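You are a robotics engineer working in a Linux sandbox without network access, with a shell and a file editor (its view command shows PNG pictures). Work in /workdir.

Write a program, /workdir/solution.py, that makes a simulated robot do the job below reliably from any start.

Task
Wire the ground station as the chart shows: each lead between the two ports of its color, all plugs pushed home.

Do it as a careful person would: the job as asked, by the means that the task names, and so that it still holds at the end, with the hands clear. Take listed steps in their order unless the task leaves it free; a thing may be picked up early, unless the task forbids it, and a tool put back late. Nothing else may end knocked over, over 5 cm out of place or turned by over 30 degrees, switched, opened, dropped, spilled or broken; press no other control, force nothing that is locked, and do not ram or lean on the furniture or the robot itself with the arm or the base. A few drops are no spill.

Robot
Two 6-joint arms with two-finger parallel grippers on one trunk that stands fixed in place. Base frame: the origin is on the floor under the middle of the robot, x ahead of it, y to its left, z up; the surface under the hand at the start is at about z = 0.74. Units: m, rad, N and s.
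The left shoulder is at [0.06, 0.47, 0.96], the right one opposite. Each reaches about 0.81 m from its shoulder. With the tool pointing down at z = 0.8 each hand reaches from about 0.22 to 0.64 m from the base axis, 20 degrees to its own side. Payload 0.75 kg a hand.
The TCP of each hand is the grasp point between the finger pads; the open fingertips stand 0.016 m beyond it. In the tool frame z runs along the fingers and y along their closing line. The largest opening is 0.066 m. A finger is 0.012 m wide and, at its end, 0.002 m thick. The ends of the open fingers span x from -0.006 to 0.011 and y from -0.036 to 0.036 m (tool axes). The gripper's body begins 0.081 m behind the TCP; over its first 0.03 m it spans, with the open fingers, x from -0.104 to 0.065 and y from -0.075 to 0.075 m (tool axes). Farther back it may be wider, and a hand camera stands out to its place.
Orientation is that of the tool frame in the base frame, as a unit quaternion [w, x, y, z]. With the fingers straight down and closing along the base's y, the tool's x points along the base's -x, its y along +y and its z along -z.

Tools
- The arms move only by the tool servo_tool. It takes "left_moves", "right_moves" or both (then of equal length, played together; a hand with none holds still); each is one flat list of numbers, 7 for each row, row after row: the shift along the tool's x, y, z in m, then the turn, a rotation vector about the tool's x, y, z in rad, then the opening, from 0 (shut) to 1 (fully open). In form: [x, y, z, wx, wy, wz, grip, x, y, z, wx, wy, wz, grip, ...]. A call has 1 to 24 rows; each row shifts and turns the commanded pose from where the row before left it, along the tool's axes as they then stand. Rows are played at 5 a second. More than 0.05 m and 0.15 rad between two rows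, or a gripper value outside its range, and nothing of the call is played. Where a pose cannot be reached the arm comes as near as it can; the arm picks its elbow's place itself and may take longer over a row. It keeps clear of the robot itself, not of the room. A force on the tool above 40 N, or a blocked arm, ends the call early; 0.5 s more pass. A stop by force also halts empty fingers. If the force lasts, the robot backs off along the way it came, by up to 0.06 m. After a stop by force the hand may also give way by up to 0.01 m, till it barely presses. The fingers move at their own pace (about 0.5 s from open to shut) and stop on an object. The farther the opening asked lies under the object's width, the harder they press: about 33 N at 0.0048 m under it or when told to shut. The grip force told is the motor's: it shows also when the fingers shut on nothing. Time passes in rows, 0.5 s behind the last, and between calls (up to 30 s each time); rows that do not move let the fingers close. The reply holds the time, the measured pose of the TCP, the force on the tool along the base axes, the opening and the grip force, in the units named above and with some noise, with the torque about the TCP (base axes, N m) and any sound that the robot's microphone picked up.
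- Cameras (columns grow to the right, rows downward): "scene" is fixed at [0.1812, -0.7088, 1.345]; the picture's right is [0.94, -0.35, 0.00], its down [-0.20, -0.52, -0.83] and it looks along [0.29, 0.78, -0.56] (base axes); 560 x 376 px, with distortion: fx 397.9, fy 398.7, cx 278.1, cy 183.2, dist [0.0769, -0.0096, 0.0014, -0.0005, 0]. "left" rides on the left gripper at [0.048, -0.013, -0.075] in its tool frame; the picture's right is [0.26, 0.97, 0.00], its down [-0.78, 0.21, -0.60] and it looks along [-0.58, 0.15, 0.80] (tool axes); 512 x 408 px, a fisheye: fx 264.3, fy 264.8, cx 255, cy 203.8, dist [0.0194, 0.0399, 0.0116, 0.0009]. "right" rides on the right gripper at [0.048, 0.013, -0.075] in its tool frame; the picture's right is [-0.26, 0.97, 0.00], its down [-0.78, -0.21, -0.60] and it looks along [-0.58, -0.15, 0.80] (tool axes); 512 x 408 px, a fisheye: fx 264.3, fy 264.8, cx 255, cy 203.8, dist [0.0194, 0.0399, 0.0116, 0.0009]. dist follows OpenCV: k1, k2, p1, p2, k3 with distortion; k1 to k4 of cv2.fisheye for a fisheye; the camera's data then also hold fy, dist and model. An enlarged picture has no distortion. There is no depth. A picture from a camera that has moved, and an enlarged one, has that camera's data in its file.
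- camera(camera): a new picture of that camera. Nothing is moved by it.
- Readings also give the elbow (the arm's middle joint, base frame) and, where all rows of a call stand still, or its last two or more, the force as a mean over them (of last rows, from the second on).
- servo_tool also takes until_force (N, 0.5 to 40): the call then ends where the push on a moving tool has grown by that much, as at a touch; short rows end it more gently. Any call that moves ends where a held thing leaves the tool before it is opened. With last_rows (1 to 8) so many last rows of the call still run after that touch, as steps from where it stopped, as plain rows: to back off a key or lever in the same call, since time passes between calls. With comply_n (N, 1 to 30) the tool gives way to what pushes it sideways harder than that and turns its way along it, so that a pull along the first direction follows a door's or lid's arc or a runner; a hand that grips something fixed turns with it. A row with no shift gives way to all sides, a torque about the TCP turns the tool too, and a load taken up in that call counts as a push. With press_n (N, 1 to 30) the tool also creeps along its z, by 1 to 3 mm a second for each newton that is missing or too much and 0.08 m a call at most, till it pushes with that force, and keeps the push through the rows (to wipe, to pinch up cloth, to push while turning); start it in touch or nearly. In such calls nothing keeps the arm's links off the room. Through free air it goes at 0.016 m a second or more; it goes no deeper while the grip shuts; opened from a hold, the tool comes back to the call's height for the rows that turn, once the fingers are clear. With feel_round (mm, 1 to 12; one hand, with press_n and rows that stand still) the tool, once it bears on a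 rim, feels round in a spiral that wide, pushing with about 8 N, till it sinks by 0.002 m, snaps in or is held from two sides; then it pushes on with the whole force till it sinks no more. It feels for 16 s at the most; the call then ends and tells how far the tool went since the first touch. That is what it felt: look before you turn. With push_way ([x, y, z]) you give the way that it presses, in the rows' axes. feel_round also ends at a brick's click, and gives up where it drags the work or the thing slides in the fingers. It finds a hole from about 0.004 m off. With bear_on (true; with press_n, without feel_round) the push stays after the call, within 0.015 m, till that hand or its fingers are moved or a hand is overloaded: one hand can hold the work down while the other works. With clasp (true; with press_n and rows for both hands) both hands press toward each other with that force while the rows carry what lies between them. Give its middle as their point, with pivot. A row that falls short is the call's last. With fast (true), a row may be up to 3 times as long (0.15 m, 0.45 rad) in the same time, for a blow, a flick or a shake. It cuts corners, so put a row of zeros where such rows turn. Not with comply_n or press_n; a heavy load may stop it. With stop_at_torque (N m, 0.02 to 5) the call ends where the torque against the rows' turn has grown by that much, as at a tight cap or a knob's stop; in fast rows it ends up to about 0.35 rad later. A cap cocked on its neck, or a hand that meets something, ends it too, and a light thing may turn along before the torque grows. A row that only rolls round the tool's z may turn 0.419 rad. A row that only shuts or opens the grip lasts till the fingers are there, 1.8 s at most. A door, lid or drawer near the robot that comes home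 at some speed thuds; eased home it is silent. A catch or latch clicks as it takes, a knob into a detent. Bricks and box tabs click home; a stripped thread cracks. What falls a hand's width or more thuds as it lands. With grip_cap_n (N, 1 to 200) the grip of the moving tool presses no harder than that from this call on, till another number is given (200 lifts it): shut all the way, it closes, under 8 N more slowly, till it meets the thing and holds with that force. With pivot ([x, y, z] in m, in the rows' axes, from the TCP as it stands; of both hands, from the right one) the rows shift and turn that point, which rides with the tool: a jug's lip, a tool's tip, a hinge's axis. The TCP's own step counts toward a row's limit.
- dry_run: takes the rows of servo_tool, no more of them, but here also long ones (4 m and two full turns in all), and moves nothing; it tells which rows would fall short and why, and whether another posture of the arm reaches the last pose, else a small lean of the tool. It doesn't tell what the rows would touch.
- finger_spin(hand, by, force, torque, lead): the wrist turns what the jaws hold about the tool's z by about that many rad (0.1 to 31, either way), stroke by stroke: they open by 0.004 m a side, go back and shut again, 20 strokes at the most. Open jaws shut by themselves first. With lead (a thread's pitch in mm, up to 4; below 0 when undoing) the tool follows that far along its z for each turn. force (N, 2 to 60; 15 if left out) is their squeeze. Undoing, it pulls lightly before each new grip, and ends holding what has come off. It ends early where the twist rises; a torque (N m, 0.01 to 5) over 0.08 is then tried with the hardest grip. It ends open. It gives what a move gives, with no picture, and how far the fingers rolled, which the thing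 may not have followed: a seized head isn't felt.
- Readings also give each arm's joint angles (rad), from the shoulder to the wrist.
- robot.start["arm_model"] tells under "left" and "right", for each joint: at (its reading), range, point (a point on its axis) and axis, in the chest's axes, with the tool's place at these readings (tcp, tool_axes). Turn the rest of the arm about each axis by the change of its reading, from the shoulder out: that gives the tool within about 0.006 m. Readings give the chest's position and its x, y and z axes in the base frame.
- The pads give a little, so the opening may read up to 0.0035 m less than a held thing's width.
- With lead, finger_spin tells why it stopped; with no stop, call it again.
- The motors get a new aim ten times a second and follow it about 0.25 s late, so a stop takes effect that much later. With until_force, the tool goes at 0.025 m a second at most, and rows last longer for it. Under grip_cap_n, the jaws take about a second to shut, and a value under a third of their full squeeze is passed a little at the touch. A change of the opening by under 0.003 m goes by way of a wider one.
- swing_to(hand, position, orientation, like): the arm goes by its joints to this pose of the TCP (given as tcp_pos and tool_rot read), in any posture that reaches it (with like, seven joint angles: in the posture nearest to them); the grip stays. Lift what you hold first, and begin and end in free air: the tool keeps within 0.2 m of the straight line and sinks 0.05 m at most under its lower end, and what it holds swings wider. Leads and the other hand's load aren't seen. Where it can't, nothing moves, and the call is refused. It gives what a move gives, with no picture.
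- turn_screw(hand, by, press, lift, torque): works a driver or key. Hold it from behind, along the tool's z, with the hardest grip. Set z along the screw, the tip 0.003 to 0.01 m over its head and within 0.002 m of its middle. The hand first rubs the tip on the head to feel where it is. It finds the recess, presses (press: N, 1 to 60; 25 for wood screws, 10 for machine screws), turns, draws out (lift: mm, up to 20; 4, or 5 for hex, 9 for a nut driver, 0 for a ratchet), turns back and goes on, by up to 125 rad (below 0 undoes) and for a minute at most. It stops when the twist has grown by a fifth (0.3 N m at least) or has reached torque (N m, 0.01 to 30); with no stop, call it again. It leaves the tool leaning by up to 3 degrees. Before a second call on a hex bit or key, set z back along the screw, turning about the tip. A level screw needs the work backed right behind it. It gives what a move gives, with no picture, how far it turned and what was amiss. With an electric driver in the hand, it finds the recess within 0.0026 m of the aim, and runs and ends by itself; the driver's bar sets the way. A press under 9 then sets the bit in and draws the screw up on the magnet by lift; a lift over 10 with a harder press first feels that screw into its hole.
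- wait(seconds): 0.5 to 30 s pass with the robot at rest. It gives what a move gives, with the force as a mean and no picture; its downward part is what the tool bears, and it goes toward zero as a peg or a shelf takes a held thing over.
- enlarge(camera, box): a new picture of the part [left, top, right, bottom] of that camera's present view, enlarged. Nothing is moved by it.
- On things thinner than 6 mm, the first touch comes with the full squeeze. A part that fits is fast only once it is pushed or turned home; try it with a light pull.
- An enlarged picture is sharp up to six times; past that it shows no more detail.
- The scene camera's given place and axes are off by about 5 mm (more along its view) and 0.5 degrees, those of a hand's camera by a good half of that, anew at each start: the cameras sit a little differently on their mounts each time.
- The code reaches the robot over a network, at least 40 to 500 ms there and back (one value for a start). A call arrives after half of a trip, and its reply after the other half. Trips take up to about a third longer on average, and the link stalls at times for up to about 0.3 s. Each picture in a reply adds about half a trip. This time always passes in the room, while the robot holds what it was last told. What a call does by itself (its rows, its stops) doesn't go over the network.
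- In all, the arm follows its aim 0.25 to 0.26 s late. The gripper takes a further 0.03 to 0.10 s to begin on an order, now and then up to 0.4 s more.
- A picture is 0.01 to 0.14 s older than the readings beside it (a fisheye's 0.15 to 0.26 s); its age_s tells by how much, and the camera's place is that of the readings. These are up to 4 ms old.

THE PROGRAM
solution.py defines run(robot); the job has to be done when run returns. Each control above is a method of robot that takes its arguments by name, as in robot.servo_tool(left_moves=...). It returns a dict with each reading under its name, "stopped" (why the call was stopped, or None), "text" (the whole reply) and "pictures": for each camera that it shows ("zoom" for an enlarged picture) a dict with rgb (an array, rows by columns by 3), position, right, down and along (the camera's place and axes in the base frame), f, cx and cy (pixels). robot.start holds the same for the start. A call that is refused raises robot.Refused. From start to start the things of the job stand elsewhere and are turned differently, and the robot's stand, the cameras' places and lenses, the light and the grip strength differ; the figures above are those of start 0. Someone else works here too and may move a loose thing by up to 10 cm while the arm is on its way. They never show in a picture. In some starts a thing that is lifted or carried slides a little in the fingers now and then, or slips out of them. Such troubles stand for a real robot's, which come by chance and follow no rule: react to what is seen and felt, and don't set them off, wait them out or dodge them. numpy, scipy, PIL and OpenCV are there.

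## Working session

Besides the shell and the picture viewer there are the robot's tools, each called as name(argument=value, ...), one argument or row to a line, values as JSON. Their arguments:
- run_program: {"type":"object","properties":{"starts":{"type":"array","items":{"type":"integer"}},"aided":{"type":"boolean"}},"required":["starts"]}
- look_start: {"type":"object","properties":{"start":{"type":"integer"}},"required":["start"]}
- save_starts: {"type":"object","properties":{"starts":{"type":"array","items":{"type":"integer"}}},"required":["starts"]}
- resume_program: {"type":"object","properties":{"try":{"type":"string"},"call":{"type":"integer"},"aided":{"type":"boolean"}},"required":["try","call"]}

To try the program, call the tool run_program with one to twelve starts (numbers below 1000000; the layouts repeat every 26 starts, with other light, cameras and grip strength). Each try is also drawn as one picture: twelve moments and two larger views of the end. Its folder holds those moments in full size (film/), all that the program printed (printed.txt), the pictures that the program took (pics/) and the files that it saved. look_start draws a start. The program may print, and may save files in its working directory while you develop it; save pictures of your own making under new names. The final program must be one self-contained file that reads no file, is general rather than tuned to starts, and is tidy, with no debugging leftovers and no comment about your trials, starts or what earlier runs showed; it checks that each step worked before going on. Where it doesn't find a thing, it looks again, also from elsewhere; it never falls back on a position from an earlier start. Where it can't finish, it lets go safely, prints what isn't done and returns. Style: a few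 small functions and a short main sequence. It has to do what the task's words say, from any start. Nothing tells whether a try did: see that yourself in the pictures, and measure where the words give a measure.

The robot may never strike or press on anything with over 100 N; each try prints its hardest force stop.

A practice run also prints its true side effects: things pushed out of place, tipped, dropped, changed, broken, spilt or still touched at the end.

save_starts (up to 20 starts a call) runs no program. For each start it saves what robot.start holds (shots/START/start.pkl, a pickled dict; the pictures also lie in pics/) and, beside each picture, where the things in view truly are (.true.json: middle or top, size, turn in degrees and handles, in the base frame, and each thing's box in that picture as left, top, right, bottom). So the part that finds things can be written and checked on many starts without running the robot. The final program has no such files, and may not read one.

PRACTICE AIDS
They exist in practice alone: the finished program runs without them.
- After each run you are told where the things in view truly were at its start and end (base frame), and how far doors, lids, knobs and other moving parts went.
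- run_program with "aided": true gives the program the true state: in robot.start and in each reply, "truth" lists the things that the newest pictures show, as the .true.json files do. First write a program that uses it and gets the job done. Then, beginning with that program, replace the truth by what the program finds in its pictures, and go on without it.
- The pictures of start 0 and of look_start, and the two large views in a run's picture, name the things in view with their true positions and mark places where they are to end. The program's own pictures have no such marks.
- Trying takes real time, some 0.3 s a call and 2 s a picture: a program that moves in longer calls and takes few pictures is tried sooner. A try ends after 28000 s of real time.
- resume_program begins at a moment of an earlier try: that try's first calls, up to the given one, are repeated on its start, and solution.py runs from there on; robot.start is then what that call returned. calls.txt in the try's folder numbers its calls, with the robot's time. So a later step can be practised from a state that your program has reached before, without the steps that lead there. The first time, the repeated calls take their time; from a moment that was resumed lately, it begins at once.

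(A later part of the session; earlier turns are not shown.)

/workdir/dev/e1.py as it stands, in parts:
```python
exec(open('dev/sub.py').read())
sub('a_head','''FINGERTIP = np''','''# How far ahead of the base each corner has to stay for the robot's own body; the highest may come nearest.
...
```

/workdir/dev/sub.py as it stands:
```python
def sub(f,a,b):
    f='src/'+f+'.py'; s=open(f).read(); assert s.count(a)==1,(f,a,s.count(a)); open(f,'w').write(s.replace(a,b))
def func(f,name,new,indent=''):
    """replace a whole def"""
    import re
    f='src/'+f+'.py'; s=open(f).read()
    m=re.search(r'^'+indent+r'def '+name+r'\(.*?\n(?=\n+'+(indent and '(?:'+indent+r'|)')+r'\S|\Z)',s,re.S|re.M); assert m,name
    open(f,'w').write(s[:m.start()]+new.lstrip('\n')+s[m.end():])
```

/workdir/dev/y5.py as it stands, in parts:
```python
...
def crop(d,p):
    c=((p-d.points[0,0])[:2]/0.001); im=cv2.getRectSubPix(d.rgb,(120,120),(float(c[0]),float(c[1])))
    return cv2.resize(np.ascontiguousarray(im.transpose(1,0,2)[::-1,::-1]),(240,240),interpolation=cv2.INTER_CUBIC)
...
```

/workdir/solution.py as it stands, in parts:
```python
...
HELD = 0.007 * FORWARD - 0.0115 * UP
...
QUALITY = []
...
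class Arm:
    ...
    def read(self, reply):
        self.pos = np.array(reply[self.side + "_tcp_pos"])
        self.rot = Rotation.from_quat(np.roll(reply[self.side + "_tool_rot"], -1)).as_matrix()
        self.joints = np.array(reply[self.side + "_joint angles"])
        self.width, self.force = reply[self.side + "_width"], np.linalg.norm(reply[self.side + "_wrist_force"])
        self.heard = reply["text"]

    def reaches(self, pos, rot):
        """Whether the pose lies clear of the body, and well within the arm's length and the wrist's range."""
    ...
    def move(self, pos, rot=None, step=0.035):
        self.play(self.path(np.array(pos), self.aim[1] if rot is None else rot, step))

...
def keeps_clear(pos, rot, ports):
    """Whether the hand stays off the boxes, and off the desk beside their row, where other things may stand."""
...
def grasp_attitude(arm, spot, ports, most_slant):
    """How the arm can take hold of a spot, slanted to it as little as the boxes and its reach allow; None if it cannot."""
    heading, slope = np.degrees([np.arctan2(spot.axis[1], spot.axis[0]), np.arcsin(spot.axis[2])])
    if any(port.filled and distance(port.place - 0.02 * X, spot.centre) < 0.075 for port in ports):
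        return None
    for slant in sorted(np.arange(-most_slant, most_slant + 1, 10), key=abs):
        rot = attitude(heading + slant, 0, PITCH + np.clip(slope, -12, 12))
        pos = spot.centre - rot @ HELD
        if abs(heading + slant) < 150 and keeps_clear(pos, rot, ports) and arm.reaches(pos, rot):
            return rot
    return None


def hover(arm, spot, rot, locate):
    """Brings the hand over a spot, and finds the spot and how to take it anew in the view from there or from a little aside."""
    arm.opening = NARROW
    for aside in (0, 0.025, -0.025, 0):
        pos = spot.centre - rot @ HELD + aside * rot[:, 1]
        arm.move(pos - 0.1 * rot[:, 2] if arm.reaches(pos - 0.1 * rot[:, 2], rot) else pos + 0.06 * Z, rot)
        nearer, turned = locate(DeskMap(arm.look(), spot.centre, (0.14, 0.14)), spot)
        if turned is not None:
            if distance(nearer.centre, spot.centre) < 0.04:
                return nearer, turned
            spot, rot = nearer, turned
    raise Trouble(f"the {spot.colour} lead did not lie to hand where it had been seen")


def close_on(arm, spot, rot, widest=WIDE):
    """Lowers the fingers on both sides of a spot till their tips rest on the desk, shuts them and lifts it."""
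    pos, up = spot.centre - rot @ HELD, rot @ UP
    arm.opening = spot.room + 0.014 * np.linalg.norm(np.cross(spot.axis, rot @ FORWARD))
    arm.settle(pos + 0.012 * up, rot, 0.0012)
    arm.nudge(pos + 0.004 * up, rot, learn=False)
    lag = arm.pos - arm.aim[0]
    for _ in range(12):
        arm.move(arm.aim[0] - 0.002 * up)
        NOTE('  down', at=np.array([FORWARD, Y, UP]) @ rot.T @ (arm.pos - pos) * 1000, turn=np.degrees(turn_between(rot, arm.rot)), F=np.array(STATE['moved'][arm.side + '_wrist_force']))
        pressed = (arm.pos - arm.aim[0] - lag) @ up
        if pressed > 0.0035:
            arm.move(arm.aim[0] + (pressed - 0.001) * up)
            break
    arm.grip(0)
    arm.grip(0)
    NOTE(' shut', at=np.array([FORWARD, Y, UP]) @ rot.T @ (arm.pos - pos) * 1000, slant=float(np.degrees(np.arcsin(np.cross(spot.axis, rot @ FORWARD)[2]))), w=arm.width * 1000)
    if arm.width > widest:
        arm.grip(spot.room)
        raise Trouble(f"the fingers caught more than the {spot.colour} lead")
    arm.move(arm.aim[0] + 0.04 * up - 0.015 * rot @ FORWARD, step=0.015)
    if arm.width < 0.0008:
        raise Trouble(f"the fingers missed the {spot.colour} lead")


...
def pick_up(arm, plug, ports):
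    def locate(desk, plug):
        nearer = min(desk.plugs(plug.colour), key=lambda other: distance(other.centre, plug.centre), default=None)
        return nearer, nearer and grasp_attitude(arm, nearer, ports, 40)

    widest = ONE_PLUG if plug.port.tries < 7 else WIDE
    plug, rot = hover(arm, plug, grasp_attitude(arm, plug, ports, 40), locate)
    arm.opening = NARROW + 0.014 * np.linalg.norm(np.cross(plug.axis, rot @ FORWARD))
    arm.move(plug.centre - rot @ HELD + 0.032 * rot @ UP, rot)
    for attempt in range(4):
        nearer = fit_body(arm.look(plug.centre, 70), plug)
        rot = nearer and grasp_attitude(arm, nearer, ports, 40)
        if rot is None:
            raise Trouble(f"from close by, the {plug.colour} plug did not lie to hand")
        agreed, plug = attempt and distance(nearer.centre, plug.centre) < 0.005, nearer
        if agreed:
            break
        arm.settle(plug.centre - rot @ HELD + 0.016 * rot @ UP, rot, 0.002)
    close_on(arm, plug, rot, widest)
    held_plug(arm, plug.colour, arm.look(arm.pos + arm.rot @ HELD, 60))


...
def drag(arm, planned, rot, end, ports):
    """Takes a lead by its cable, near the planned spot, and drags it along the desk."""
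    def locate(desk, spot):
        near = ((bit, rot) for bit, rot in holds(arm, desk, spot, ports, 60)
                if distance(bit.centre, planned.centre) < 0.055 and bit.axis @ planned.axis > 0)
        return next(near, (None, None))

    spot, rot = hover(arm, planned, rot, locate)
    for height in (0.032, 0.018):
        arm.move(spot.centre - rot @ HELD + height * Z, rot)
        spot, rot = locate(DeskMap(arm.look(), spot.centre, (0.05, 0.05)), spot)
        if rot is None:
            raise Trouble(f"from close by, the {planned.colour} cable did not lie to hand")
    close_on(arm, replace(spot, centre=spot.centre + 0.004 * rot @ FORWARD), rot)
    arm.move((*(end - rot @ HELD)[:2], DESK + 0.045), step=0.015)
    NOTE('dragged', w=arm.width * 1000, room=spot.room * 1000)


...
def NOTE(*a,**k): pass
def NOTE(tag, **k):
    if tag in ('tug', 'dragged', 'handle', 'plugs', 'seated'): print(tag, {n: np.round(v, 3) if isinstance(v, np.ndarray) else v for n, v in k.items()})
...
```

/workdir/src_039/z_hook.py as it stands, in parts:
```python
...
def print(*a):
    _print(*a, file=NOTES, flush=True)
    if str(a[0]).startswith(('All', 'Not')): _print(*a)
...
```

```bash
cd /workdir && python3 - <<'EOF'
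exec(open('dev/sub.py').read())
sub('f_work','def hover(arm, spot, rot, locate):','def hover(arm, spot, rot, locate, ports):')
sub('f_work','''        pos = spot.centre - rot @ HELD + aside * rot[:, 1]
        arm.move(pos - 0.1 * rot[:, 2] if arm.reaches(pos - 0.1 * rot[:, 2], rot) else pos + 0.06 * Z, rot)
''','''        pos = spot.centre - rot @ HELD
        places = pos + aside * rot[:, 1] + np.array([-0.1 * rot[:, 2], 0.06 * Z])
        free = (place for place in places if arm.reaches(place, rot) and keeps_clear(place, rot, ports))
        arm.move(next(free, pos + 0.06 * Z), rot)
''')
sub('f_work','hover(arm, plug, grasp_attitude(arm, plug, ports, 40), locate)','hover(arm, plug, grasp_attitude(arm, plug, ports, 40), locate, ports)')
sub('f_work','hover(arm, planned, rot, locate)','hover(arm, planned, rot, locate, ports)')
sub('f_work','''        if pressed > 0.0035:
''','''        if pressed > (0.001 if arm.force > 14 else 0.0035):
''')
EOF
cat > final.sh <<'EOF'
#!/bin/bash
cd /workdir
cat src/[a-y]_*.py | grep -v 'NOTE(\|QUALITY' | python3 -c "
import sys,re
s=sys.stdin.read()
s=re.sub(r'\n+(# -{20,} [^\n]*)\n+',r'\n\n\n\1\n\n',s)
s=re.sub(r'\n{4,}','\n\n\n',s)
sys.stdout.write(s.rstrip()+'\n')" > solution.py
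python3 -m py_compile solution.py && wc -l solution.py
EOF
chmod +x final.sh; ./final.sh; python3 - <<'EOF'
import ast,re
s=open('/workdir/solution.py').read(); t=ast.parse(s)
names=re.findall(r'[A-Za-z_]\w*',s)
import collections; c=collections.Counter(names)
defs=set()
for n in ast.walk(t):
    if isinstance(n,(ast.FunctionDef,ast.ClassDef)): defs.add(n.name)
    if isinstance(n,ast.Name) and isinstance(n.ctx,ast.Store): defs.add(n.id)
    if isinstance(n,ast.alias): defs.add(n.asname or n.name)
    if isinstance(n,ast.Attribute) and isinstance(n.ctx,ast.Store): defs.add(n.attr)
print('used once',[d for d in defs if c[d]<2])
for f in ast.walk(t):
    if isinstance(f,ast.FunctionDef):
        st={n.id for n in ast.walk(f) if isinstance(n,ast.Name) and isinstance(n.ctx,ast.Store)}|{a.arg for a in f.args.args}
        ld={n.id for n in ast.walk(f) if isinstance(n,ast.Name) and isinstance(n.ctx,ast.Load)}
        if st-ld-{'_','self'}: print(f.name,st-ld-{'_'})
print(max(len(l) for l in s.split('\n')), 'truth' in s, 'open(' in s, 'STATE' in s)
EOF
```

```text
1080 solution.py
used once ['run']
133 False False False
```

```bash
cd /workdir && cp -r src src_042 && cp solution.py dev/final_042.py
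```

```text
(no output)
```

run_program(
  starts=[5200,5201,5202,5203,5204,5205,5206,5207,5208,5209,5210,5211],
  aided=false,
)

```text
start 5200: the program ran to its end; ended at 1854 s after 1525 calls; force stops 0; side effects: none; picture: runs/042_start5200/film.png
truly, at the start (base frame, m): red lead middle [0.43, 0.129, 0.744]; red plug middle [0.488, 0.363, 0.746], turned 177.0 degrees; red plug middle [0.369, -0.104, 0.746], turned 178.0 degrees; blue lead middle [0.315, -0.03, 0.743]; blue plug middle [0.33, 0.217, 0.746], turned 177.0 degrees; blue plug middle [0.303, -0.278, 0.746], turned 177.0 degrees; yellow lead middle [0.439, -0.002, 0.743]; yellow plug middle [0.418, 0.247, 0.746], turned -179.0 degrees; yellow plug middle [0.458, -0.251, 0.746], turned -176.0 degrees; green lead middle [0.284, 0.059, 0.743]; green plug middle [0.311, 0.307, 0.746], turned 174.0 degrees; green plug middle [0.256, -0.19, 0.746], turned 174.0 degrees; blue stick end middle [0.395, 0.415, 0.759], turned -90.0 degrees; blue stick end middle [0.445, 0.415, 0.759], turned -90.0 degrees; peg block middle [0.42, 0.415, 0.747], turned -90.0 degrees; wiring chart middle [0.706, 0.128, 0.923], turned -89.0 degrees
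truly, at the end (base frame, m): red lead middle [0.405, 0.18, 0.755]; red plug middle [0.516, 0.27, 0.779], turned 99.0 degrees; red plug middle [0.517, 0.115, 0.78], turned 92.0 degrees; blue lead middle [0.405, -0.079, 0.757]; blue plug middle [0.517, 0.055, 0.78], turned 90.0 degrees; blue plug middle [0.517, -0.21, 0.78], turned -91.0 degrees; yellow lead middle [0.432, 0.117, 0.759]; yellow plug middle [0.519, 0.21, 0.78], turned -90.0 degrees; yellow plug middle [0.519, -0.04, 0.78], turned 91.0 degrees; green lead middle [0.392, -0.184, 0.758]; green plug middle [0.519, -0.1, 0.78], turned 91.0 degrees; green plug middle [0.519, -0.27, 0.78], turned -89.0 degrees; blue stick end middle [0.395, 0.415, 0.759], turned -90.0 degrees; peg block middle [0.42, 0.415, 0.747], turned -90.0 degrees; blue stick end middle [0.445, 0.415, 0.759], turned -90.0 degrees; stick gimbal middle [0.38, 0.485, 0.762], turned -90.0 degrees
the red lead did not lie to hand where it had been seen
the red lead did not lie to hand where it had been seen
the yellow lead did not lie to hand where it had been seen
from close by, the yellow cable did not lie to hand
from close by, the yellow cable did not lie to hand
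the yellow lead did not lie to hand where it had been seen
the yellow lead did not lie to hand where it had been seen
the yellow plug is not in the fingers
All eight plugs are home.

start 5201: the program ran to its end; ended at 847 s after 899 calls; force stops 0; side effects: none; picture: runs/042_start5201/film.png
truly, at the start (base frame, m): red lead middle [0.318, 0.121, 0.743]; red plug middle [0.291, 0.365, 0.746], turned -173.0 degrees; red plug middle [0.377, -0.113, 0.746], turned -150.0 degrees; blue lead middle [0.357, -0.007, 0.743]; blue plug middle [0.312, 0.225, 0.75], turned -163.0 degrees; blue plug middle [0.357, -0.243, 0.746], turned -175.0 degrees; yellow lead middle [0.457, 0.023, 0.743]; yellow plug middle [0.477, 0.272, 0.746], turned 175.0 degrees; yellow plug middle [0.436, -0.226, 0.746], turned 175.0 degrees; green lead middle [0.242, 0.0, 0.743]; green plug middle [0.248, 0.25, 0.746], turned 179.0 degrees; green plug middle [0.236, -0.249, 0.746], turned 179.0 degrees; blue stick end middle [0.395, 0.415, 0.759], turned -90.0 degrees; blue stick end middle [0.445, 0.415, 0.759], turned -90.0 degrees; peg block middle [0.42, 0.415, 0.747], turned -90.0 degrees; wiring chart middle [0.715, 0.128, 0.923], turned -92.0 degrees
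truly, at the end (base frame, m): red lead middle [0.393, 0.181, 0.758]; red plug middle [0.517, 0.27, 0.78], turned 88.0 degrees; red plug middle [0.517, 0.115, 0.78], turned -89.0 degrees; blue lead middle [0.404, -0.076, 0.757]; blue plug middle [0.517, 0.056, 0.78], turned 89.0 degrees; blue plug middle [0.517, -0.21, 0.78], turned -88.0 degrees; yellow lead middle [0.4, 0.084, 0.757]; yellow plug middle [0.519, 0.21, 0.78], turned 91.0 degrees; yellow plug middle [0.519, -0.04, 0.78], turned -89.0 degrees; green lead middle [0.392, -0.185, 0.758]; green plug middle [0.519, -0.1, 0.78], turned 90.0 degrees; green plug middle [0.519, -0.27, 0.78], turned -90.0 degrees; blue stick end middle [0.395, 0.415, 0.759], turned -90.0 degrees; peg block middle [0.42, 0.415, 0.747], turned -90.0 degrees; blue stick end middle [0.445, 0.415, 0.759], turned -90.0 degrees; stick gimbal middle [0.38, 0.485, 0.762], turned -90.0 degrees
All eight plugs are home.

start 5202: the program ran to its end; ended at 2201 s after 1740 calls; force stops 0; side effects: none; picture: runs/042_start5202/film.png
truly, at the start (base frame, m): red lead middle [0.405, 0.127, 0.743]; red plug middle [0.343, 0.366, 0.746], turned -170.0 degrees; red plug middle [0.467, -0.113, 0.746], turned -166.0 degrees; blue lead middle [0.349, 0.118, 0.744]; blue plug middle [0.392, 0.361, 0.746], turned 175.0 degrees; blue plug middle [0.304, -0.124, 0.746], turned 172.0 degrees; yellow lead middle [0.357, 0.024, 0.744]; yellow plug middle [0.403, 0.269, 0.746], turned 170.0 degrees; yellow plug middle [0.332, -0.224, 0.746], turned -179.0 degrees; green lead middle [0.355, -0.002, 0.743]; green plug middle [0.334, 0.244, 0.746], turned 175.0 degrees; green plug middle [0.375, -0.247, 0.746], turned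 180.0 degrees; blue stick end middle [0.395, 0.465, 0.759], turned -90.0 degrees; blue stick end middle [0.445, 0.465, 0.759], turned -90.0 degrees; peg block middle [0.42, 0.465, 0.747], turned -90.0 degrees; stick gimbal middle [0.38, 0.535, 0.762], turned -90.0 degrees
truly, at the end (base frame, m): red lead middle [0.412, 0.198, 0.754]; red plug middle [0.517, 0.32, 0.78], turned 92.0 degrees; blue lead middle [0.401, -0.034, 0.765]; blue plug middle [0.517, 0.105, 0.78], turned -90.0 degrees; blue plug middle [0.517, -0.16, 0.78], turned -88.0 degrees; yellow lead middle [0.404, 0.137, 0.754]; yellow plug middle [0.519, 0.26, 0.78], turned 92.0 degrees; yellow plug middle [0.519, 0.01, 0.78], turned -82.0 degrees; green lead middle [0.437, -0.076, 0.757]; green plug middle [0.519, -0.05, 0.78], turned 91.0 degrees; green plug middle [0.519, -0.22, 0.78], turned -89.0 degrees; blue stick end middle [0.395, 0.465, 0.759], turned -90.0 degrees; peg block middle [0.42, 0.465, 0.747], turned -90.0 degrees; blue stick end middle [0.445, 0.465, 0.759], turned -90.0 degrees; stick gimbal middle [0.38, 0.535, 0.762], turned -90.0 degrees; stick gimbal middle [0.465, 0.535, 0.762], turned -90.0 degrees
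the fingers caught more than the blue lead
All eight plugs are home.

start 5203: the program ran to its end; ended at 988 s after 973 calls; force stops 0; side effects: none; picture: runs/042_start5203/film.png
truly, at the start (base frame, m): red lead middle [0.407, 0.164, 0.743]; red plug middle [0.45, 0.408, 0.746], turned 170.0 degrees; red plug middle [0.367, -0.08, 0.746], turned 173.0 degrees; blue lead middle [0.358, 0.017, 0.743]; blue plug middle [0.34, 0.264, 0.746], turned -175.0 degrees; blue plug middle [0.38, -0.23, 0.746], turned -175.0 degrees; yellow lead middle [0.461, 0.065, 0.743]; yellow plug middle [0.473, 0.315, 0.746], turned 177.0 degrees; yellow plug middle [0.447, -0.184, 0.746], turned 177.0 degrees; green lead middle [0.302, 0.118, 0.743]; green plug middle [0.315, 0.368, 0.746], turned 177.0 degrees; green plug middle [0.289, -0.131, 0.746], turned 177.0 degrees
truly, at the end (base frame, m): red lead middle [0.391, 0.231, 0.759]; red plug middle [0.517, 0.32, 0.78], turned 93.0 degrees; red plug middle [0.517, 0.165, 0.78], turned -90.0 degrees; blue lead middle [0.405, -0.028, 0.757]; blue plug middle [0.517, 0.105, 0.78], turned 89.0 degrees; blue plug middle [0.517, -0.16, 0.78], turned -87.0 degrees; yellow lead middle [0.4, 0.135, 0.756]; yellow plug middle [0.519, 0.26, 0.78], turned 93.0 degrees; yellow plug middle [0.519, 0.01, 0.78], turned -90.0 degrees; green lead middle [0.392, -0.134, 0.758]; green plug middle [0.519, -0.05, 0.78], turned 92.0 degrees; green plug middle [0.519, -0.22, 0.78], turned -89.0 degrees; blue stick end middle [0.395, 0.465, 0.759], turned -90.0 degrees; peg block middle [0.42, 0.465, 0.747], turned -90.0 degrees; blue stick end middle [0.445, 0.465, 0.759], turned -90.0 degrees; stick gimbal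 middle [0.38, 0.535, 0.762], turned -90.0 degrees
All eight plugs are home.

start 5204: the program ran to its end; ended at 1495 s after 1231 calls; force stops 0; side effects: none; picture: runs/042_start5204/film.png
truly, at the start (base frame, m): red lead middle [0.418, 0.088, 0.745]; red plug middle [0.444, 0.335, 0.746], turned -7.0 degrees; red plug middle [0.389, -0.159, 0.746], turned -7.0 degrees; blue lead middle [0.305, 0.019, 0.744]; blue plug middle [0.299, 0.263, 0.746], turned -178.0 degrees; blue plug middle [0.317, -0.221, 0.746], turned -170.0 degrees; yellow lead middle [0.371, 0.094, 0.743]; yellow plug middle [0.319, 0.338, 0.746], turned -170.0 degrees; yellow plug middle [0.433, -0.147, 0.746], turned -167.0 degrees; green lead middle [0.291, -0.063, 0.743]; green plug middle [0.289, 0.184, 0.746], turned 171.0 degrees; green plug middle [0.305, -0.309, 0.746], turned -177.0 degrees; blue stick end middle [0.395, 0.415, 0.759], turned -90.0 degrees; blue stick end middle [0.445, 0.415, 0.759], turned -90.0 degrees; peg block middle [0.42, 0.415, 0.747], turned -90.0 degrees
truly, at the end (base frame, m): red lead middle [0.392, 0.194, 0.76]; red plug middle [0.517, 0.27, 0.78], turned -91.0 degrees; red plug middle [0.517, 0.115, 0.78], turned 90.0 degrees; blue lead middle [0.404, -0.079, 0.763]; blue plug middle [0.517, 0.055, 0.78], turned -90.0 degrees; blue plug middle [0.517, -0.21, 0.78], turned 91.0 degrees; yellow lead middle [0.402, 0.087, 0.758]; yellow plug middle [0.519, 0.21, 0.78], turned 91.0 degrees; yellow plug middle [0.519, -0.04, 0.78], turned -88.0 degrees; green lead middle [0.391, -0.187, 0.757]; green plug middle [0.518, -0.1, 0.78], turned 93.0 degrees; green plug middle [0.519, -0.27, 0.78], turned -89.0 degrees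; blue stick end middle [0.395, 0.415, 0.759], turned -90.0 degrees; peg block middle [0.42, 0.415, 0.747], turned -90.0 degrees; blue stick end middle [0.445, 0.415, 0.759], turned -90.0 degrees; stick gimbal middle [0.38, 0.485, 0.762], turned -90.0 degrees
the red plug sits badly in the fingers
All eight plugs are home.

start 5205: the program ran to its end; ended at 910 s after 891 calls; force stops 0; side effects: none; picture: runs/042_start5205/film.png
truly, at the start (base frame, m): red lead middle [0.445, 0.067, 0.743]; red plug middle [0.423, 0.313, 0.746], turned -173.0 degrees; red plug middle [0.496, -0.173, 0.746], turned -167.0 degrees; blue lead middle [0.331, 0.064, 0.743]; blue plug middle [0.339, 0.312, 0.746], turned 178.0 degrees; blue plug middle [0.324, -0.183, 0.746], turned 178.0 degrees; yellow lead middle [0.463, -0.036, 0.744]; yellow plug middle [0.515, 0.209, 0.746], turned 168.0 degrees; yellow plug middle [0.394, -0.276, 0.746], turned 162.0 degrees; green lead middle [0.276, 0.1, 0.743]; green plug middle [0.275, 0.35, 0.746], turned -180.0 degrees; green plug middle [0.278, -0.15, 0.746], turned -180.0 degrees; blue stick end middle [0.395, 0.415, 0.759], turned -90.0 degrees; wiring chart middle [0.707, -0.012, 0.923], turned -100.0 degrees; blue stick end middle [0.445, 0.415, 0.759], turned -90.0 degrees; peg block middle [0.42, 0.415, 0.747], turned -90.0 degrees
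truly, at the end (base frame, m): red lead middle [0.398, 0.166, 0.757]; red plug middle [0.517, 0.27, 0.78], turned 86.0 degrees; red plug middle [0.517, 0.115, 0.78], turned -90.0 degrees; blue lead middle [0.405, -0.079, 0.757]; blue plug middle [0.517, 0.055, 0.78], turned 90.0 degrees; blue plug middle [0.517, -0.21, 0.78], turned -89.0 degrees; yellow lead middle [0.4, 0.089, 0.759]; yellow plug middle [0.519, 0.21, 0.78], turned 91.0 degrees; yellow plug middle [0.519, -0.04, 0.78], turned -91.0 degrees; green lead middle [0.392, -0.184, 0.759]; green plug middle [0.519, -0.1, 0.78], turned 88.0 degrees; green plug middle [0.519, -0.27, 0.78], turned -89.0 degrees; blue stick end middle [0.395, 0.415, 0.759], turned -90.0 degrees; peg block middle [0.42, 0.415, 0.747], turned -90.0 degrees; blue stick end middle [0.445, 0.415, 0.759], turned -90.0 degrees; stick gimbal middle [0.38, 0.485, 0.762], turned -90.0 degrees
All eight plugs are home.

start 5206: the program ran to its end; ended at 1516 s after 1351 calls; force stops 1, the hardest at 40 N; side effects: none; picture: runs/042_start5206/film.png
truly, at the start (base frame, m): red lead middle [0.427, 0.108, 0.743]; red plug middle [0.481, 0.35, 0.746], turned 167.0 degrees; red plug middle [0.372, -0.133, 0.746], turned 167.0 degrees; blue lead middle [0.346, 0.107, 0.743]; blue plug middle [0.361, 0.354, 0.746], turned 177.0 degrees; blue plug middle [0.332, -0.14, 0.746], turned 177.0 degrees; yellow lead middle [0.442, -0.004, 0.743]; yellow plug middle [0.498, 0.24, 0.746], turned 167.0 degrees; yellow plug middle [0.384, -0.247, 0.746], turned 167.0 degrees; green lead middle [0.277, 0.079, 0.743]; green plug middle [0.281, 0.329, 0.746], turned 179.0 degrees; green plug middle [0.272, -0.171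, 0.746], turned 179.0 degrees; blue stick end middle [0.395, 0.465, 0.759], turned -90.0 degrees; blue stick end middle [0.445, 0.465, 0.759], turned -90.0 degrees; peg block middle [0.42, 0.465, 0.747], turned -90.0 degrees; stick gimbal middle [0.38, 0.535, 0.762], turned -90.0 degrees
truly, at the end (base frame, m): red lead middle [0.425, 0.193, 0.763]; red plug middle [0.517, 0.32, 0.78], turned -88.0 degrees; red plug middle [0.517, 0.165, 0.78], turned 93.0 degrees; blue lead middle [0.409, -0.013, 0.755]; blue plug middle [0.517, 0.105, 0.78], turned 92.0 degrees; blue plug middle [0.517, -0.16, 0.78], turned -90.0 degrees; yellow lead middle [0.453, 0.129, 0.758]; yellow plug middle [0.519, 0.26, 0.78], turned 92.0 degrees; yellow plug middle [0.519, 0.01, 0.78], turned -88.0 degrees; green lead middle [0.392, -0.134, 0.758]; green plug middle [0.519, -0.05, 0.78], turned 91.0 degrees; green plug middle [0.519, -0.22, 0.78], turned -89.0 degrees; blue stick end middle [0.395, 0.465, 0.759], turned -90.0 degrees; peg block middle [0.42, 0.465, 0.747], turned -90.0 degrees; blue stick end middle [0.445, 0.465, 0.759], turned -90.0 degrees; stick gimbal middle [0.38, 0.535, 0.762], turned -90.0 degrees
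the right arm did not get through: stopped in row 1 (right hand): the force on the tool passed its limit at 40 N (the readings are from after the stop); the commanded pose is now the measured one
the red plug sits badly in the fingers
the green plug sits badly in the fingers
All eight plugs are home.

start 5207: the program ran to its end; ended at 1358 s after 1292 calls; force stops 0; side effects: none; picture: runs/042_start5207/film.png
truly, at the start (base frame, m): red lead middle [0.454, 0.036, 0.743]; red plug middle [0.491, 0.275, 0.746], turned -175.0 degrees; red plug middle [0.394, -0.201, 0.746], turned 173.0 degrees; blue lead middle [0.379, 0.113, 0.743]; blue plug middle [0.345, 0.359, 0.746], turned -173.0 degrees; blue plug middle [0.419, -0.132, 0.746], turned -172.0 degrees; yellow lead middle [0.456, -0.026, 0.744]; yellow plug middle [0.415, 0.22, 0.746], turned -170.0 degrees; yellow plug middle [0.487, -0.274, 0.746], turned -171.0 degrees; green lead middle [0.273, 0.095, 0.743]; green plug middle [0.272, 0.345, 0.746], turned -180.0 degrees; green plug middle [0.274, -0.155, 0.746], turned -180.0 degrees; blue stick end middle [0.395, 0.415, 0.759], turned -90.0 degrees; blue stick end middle [0.445, 0.415, 0.759], turned -90.0 degrees; peg block middle [0.42, 0.415, 0.747], turned -90.0 degrees; stick gimbal middle [0.38, 0.485, 0.762], turned -90.0 degrees
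truly, at the end (base frame, m): red lead middle [0.411, 0.153, 0.76]; red plug middle [0.517, 0.115, 0.78], turned -90.0 degrees; blue lead middle [0.41, -0.055, 0.757]; blue plug middle [0.517, 0.055, 0.78], turned 88.0 degrees; blue plug middle [0.517, -0.21, 0.78], turned -89.0 degrees; yellow lead middle [0.416, 0.064, 0.76]; yellow plug middle [0.519, 0.21, 0.78], turned -89.0 degrees; yellow plug middle [0.519, -0.04, 0.78], turned 91.0 degrees; green lead middle [0.392, -0.184, 0.759]; green plug middle [0.519, -0.1, 0.78], turned 88.0 degrees; green plug middle [0.519, -0.27, 0.78], turned -90.0 degrees; blue stick end middle [0.395, 0.415, 0.759], turned -90.0 degrees; peg block middle [0.42, 0.415, 0.747], turned -90.0 degrees; blue stick end middle [0.445, 0.415, 0.759], turned -90.0 degrees; stick gimbal middle [0.38, 0.485, 0.762], turned -90.0 degrees; stick gimbal middle [0.465, 0.485, 0.762], turned -90.0 degrees
the fingers caught more than the red lead
All eight plugs are home.

start 5208: the program ran to its end; ended at 878 s after 800 calls; force stops 0; side effects: none; picture: runs/042_start5208/film.png
truly, at the start (base frame, m): red lead middle [0.318, 0.124, 0.743]; red plug middle [0.296, 0.371, 0.746], turned -174.0 degrees; red plug middle [0.348, -0.122, 0.746], turned -172.0 degrees; blue lead middle [0.326, 0.0, 0.744]; blue plug middle [0.333, 0.246, 0.746], turned 174.0 degrees; blue plug middle [0.324, -0.248, 0.746], turned -179.0 degrees; yellow lead middle [0.422, -0.04, 0.743]; yellow plug middle [0.39, 0.208, 0.746], turned -173.0 degrees; yellow plug middle [0.451, -0.288, 0.746], turned -173.0 degrees; green lead middle [0.248, -0.062, 0.743]; green plug middle [0.245, 0.188, 0.746], turned -179.0 degrees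; green plug middle [0.251, -0.312, 0.746], turned -179.0 degrees; blue stick end middle [0.395, 0.415, 0.759], turned -90.0 degrees; blue stick end middle [0.445, 0.415, 0.759], turned -90.0 degrees; peg block middle [0.42, 0.415, 0.747], turned -90.0 degrees
truly, at the end (base frame, m): red lead middle [0.396, 0.161, 0.762]; red plug middle [0.517, 0.27, 0.78], turned 95.0 degrees; red plug middle [0.517, 0.115, 0.78], turned -91.0 degrees; blue lead middle [0.405, -0.077, 0.758]; blue plug middle [0.517, 0.055, 0.78], turned 88.0 degrees; blue plug middle [0.517, -0.21, 0.78], turned -90.0 degrees; yellow lead middle [0.4, 0.088, 0.758]; yellow plug middle [0.519, 0.21, 0.78], turned 91.0 degrees; yellow plug middle [0.519, -0.04, 0.78], turned -90.0 degrees; green lead middle [0.392, -0.183, 0.758]; green plug middle [0.519, -0.1, 0.78], turned 90.0 degrees; green plug middle [0.519, -0.27, 0.78], turned -89.0 degrees; blue stick end middle [0.395, 0.415, 0.759], turned -90.0 degrees; peg block middle [0.42, 0.415, 0.747], turned -90.0 degrees; blue stick end middle [0.445, 0.415, 0.759], turned -90.0 degrees; stick gimbal middle [0.38, 0.485, 0.762], turned -90.0 degrees
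All eight plugs are home.

start 5209: the program ran to its end; ended at 990 s after 952 calls; force stops 0; side effects: none; picture: runs/042_start5209/film.png
truly, at the start (base frame, m): red lead middle [0.403, 0.082, 0.744]; red plug middle [0.364, 0.327, 0.746], turned -173.0 degrees; red plug middle [0.468, -0.157, 0.746], turned -161.0 degrees; blue lead middle [0.258, 0.094, 0.743]; blue plug middle [0.236, 0.34, 0.746], turned -178.0 degrees; blue plug middle [0.281, -0.152, 0.746], turned -178.0 degrees; yellow lead middle [0.443, 0.028, 0.743]; yellow plug middle [0.49, 0.273, 0.746], turned 171.0 degrees; yellow plug middle [0.395, -0.218, 0.746], turned 175.0 degrees; green lead middle [0.248, 0.01, 0.744]; green plug middle [0.284, 0.254, 0.746], turned 166.0 degrees; green plug middle [0.251, -0.237, 0.746], turned -175.0 degrees; blue stick end middle [0.395, 0.415, 0.759], turned -90.0 degrees; blue stick end middle [0.445, 0.415, 0.759], turned -90.0 degrees; peg block middle [0.42, 0.415, 0.747], turned -90.0 degrees
truly, at the end (base frame, m): red lead middle [0.41, 0.157, 0.763]; red plug middle [0.517, 0.27, 0.78], turned 89.0 degrees; red plug middle [0.517, 0.115, 0.78], turned -91.0 degrees; blue lead middle [0.404, -0.081, 0.761]; blue plug middle [0.517, 0.055, 0.78], turned 89.0 degrees; blue plug middle [0.517, -0.21, 0.78], turned -91.0 degrees; yellow lead middle [0.421, 0.082, 0.758]; yellow plug middle [0.519, 0.21, 0.78], turned 91.0 degrees; green lead middle [0.393, -0.181, 0.758]; green plug middle [0.519, -0.1, 0.78], turned 90.0 degrees; green plug middle [0.519, -0.27, 0.78], turned -89.0 degrees; blue stick end middle [0.395, 0.415, 0.759], turned -90.0 degrees; peg block middle [0.42, 0.415, 0.747], turned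 -90.0 degrees; blue stick end middle [0.445, 0.415, 0.759], turned -90.0 degrees; stick gimbal middle [0.38, 0.485, 0.762], turned -90.0 degrees; stick gimbal middle [0.465, 0.485, 0.762], turned -90.0 degrees
All eight plugs are home.

start 5210: the program ran to its end; ended at 1239 s after 1025 calls; force stops 0; side effects: none; picture: runs/042_start5210/film.png
truly, at the start (base frame, m): red lead middle [0.493, 0.016, 0.743]; red plug middle [0.522, 0.262, 0.746], turned 173.0 degrees; red plug middle [0.464, -0.23, 0.746], turned 173.0 degrees; blue lead middle [0.385, 0.132, 0.743]; blue plug middle [0.439, 0.373, 0.746], turned 168.0 degrees; blue plug middle [0.333, -0.111, 0.746], turned 168.0 degrees; yellow lead middle [0.389, 0.112, 0.744]; yellow plug middle [0.348, 0.358, 0.746], turned -171.0 degrees; yellow plug middle [0.427, -0.135, 0.746], turned -171.0 degrees; green lead middle [0.247, 0.003, 0.743]; green plug middle [0.249, 0.253, 0.746], turned 180.0 degrees; green plug middle [0.245, -0.247, 0.746], turned 180.0 degrees; blue stick end middle [0.395, 0.465, 0.759], turned -90.0 degrees; blue stick end middle [0.445, 0.465, 0.759], turned -90.0 degrees; peg block middle [0.42, 0.465, 0.747], turned -90.0 degrees; stick gimbal middle [0.38, 0.535, 0.762], turned -90.0 degrees
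truly, at the end (base frame, m): red lead middle [0.407, 0.206, 0.755]; red plug middle [0.516, 0.32, 0.78], turned 94.0 degrees; red plug middle [0.517, 0.165, 0.78], turned -89.0 degrees; blue lead middle [0.417, -0.007, 0.755]; blue plug middle [0.517, 0.105, 0.78], turned 90.0 degrees; yellow lead middle [0.421, 0.151, 0.76]; yellow plug middle [0.519, 0.26, 0.78], turned 91.0 degrees; yellow plug middle [0.519, 0.01, 0.78], turned -87.0 degrees; green lead middle [0.392, -0.133, 0.758]; green plug middle [0.519, -0.05, 0.78], turned 89.0 degrees; green plug middle [0.519, -0.22, 0.78], turned -90.0 degrees; blue stick end middle [0.395, 0.465, 0.759], turned -90.0 degrees; peg block middle [0.42, 0.465, 0.747], turned -90.0 degrees; blue stick end middle [0.445, 0.465, 0.759], turned -90.0 degrees; stick gimbal middle [0.38, 0.535, 0.762], turned -90.0 degrees; stick gimbal middle [0.465, 0.535, 0.762], turned -90.0 degrees
the fingers caught more than the blue lead
All eight plugs are home.

start 5211: the program ran to its end; ended at 1106 s after 1050 calls; force stops 0; side effects: none; picture: runs/042_start5211/film.png
truly, at the start (base frame, m): red lead middle [0.366, 0.033, 0.744]; red plug middle [0.369, 0.281, 0.746], turned -180.0 degrees; red plug middle [0.377, -0.214, 0.746], turned -177.0 degrees; blue lead middle [0.366, 0.103, 0.743]; blue plug middle [0.34, 0.349, 0.746], turned -177.0 degrees; blue plug middle [0.392, -0.144, 0.746], turned -174.0 degrees; yellow lead middle [0.474, 0.074, 0.743]; yellow plug middle [0.5, 0.323, 0.746], turned 174.0 degrees; yellow plug middle [0.446, -0.174, 0.746], turned 174.0 degrees; green lead middle [0.3, -0.05, 0.743]; green plug middle [0.274, 0.199, 0.746], turned -174.0 degrees; green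 plug middle [0.325, -0.298, 0.746], turned -174.0 degrees; blue stick end middle [0.395, 0.415, 0.759], turned -90.0 degrees; blue stick end middle [0.445, 0.415, 0.759], turned -90.0 degrees; peg block middle [0.42, 0.415, 0.747], turned -90.0 degrees; stick gimbal middle [0.38, 0.485, 0.762], turned -90.0 degrees
truly, at the end (base frame, m): red lead middle [0.395, 0.167, 0.758]; red plug middle [0.517, 0.269, 0.78], turned 90.0 degrees; red plug middle [0.517, 0.115, 0.78], turned -90.0 degrees; blue lead middle [0.404, -0.075, 0.756]; blue plug middle [0.517, 0.055, 0.779], turned 95.0 degrees; blue plug middle [0.517, -0.21, 0.78], turned -89.0 degrees; yellow lead middle [0.399, 0.09, 0.76]; yellow plug middle [0.519, 0.21, 0.78], turned 90.0 degrees; yellow plug middle [0.519, -0.04, 0.78], turned -89.0 degrees; green lead middle [0.392, -0.184, 0.759]; green plug middle [0.519, -0.1, 0.78], turned 88.0 degrees; green plug middle [0.519, -0.27, 0.78], turned -89.0 degrees; blue stick end middle [0.395, 0.415, 0.759], turned -90.0 degrees; peg block middle [0.42, 0.415, 0.747], turned -90.0 degrees; blue stick end middle [0.445, 0.415, 0.759], turned -90.0 degrees; stick gimbal middle [0.38, 0.485, 0.762], turned -90.0 degrees
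from close by, the yellow plug did not lie to hand
from close by, the yellow plug did not lie to hand
All eight plugs are home.
```

```bash
cd /workdir && ls runs/042_start5202/pics | tail -6; cat > dev/last.py <<'EOF'
import sys,glob,re
from PIL import Image,ImageDraw
runs=sys.argv[1:]; S=200
W=Image.new('RGB',(8*S,len(runs)*S))
for r,run in enumerate(runs):
    f=sorted(glob.glob(f'runs/{run}/pics/*zoom*.png'),key=lambda p:int(re.findall(r'\d+',p.split('/')[-1])[0]))[-8:]
    for c,p in enumerate(f):
        im=Image.open(p); w,h=im.size; m=min(w,h)
        im=im.crop(((w-m)//2,(h-m)//2,(w+m)//2,(h+m)//2)).resize((S,S)).rotate(180)
        ImageDraw.Draw(im).text((2,2),run[-4:]+' '+p.split('/')[-1][:4],fill=(255,0,255)); W.paste(im,(c*S,r*S))
W.save('v/g.png')
EOF
python3 dev/last.py 042_start5202 042_start5207 042_start5209 042_start5210; grep -n -i "stop\|force" runs/042_start5206/calls.txt | head; head -3 runs/042_start5206/calls.txt
```

```text
987_zoom.json
987_zoom.png
994_left.json
994_left.png
997_left.json
997_left.png
1 1.9 s servo_tool
2 2.8 s servo_tool
3 3.0 s camera
```

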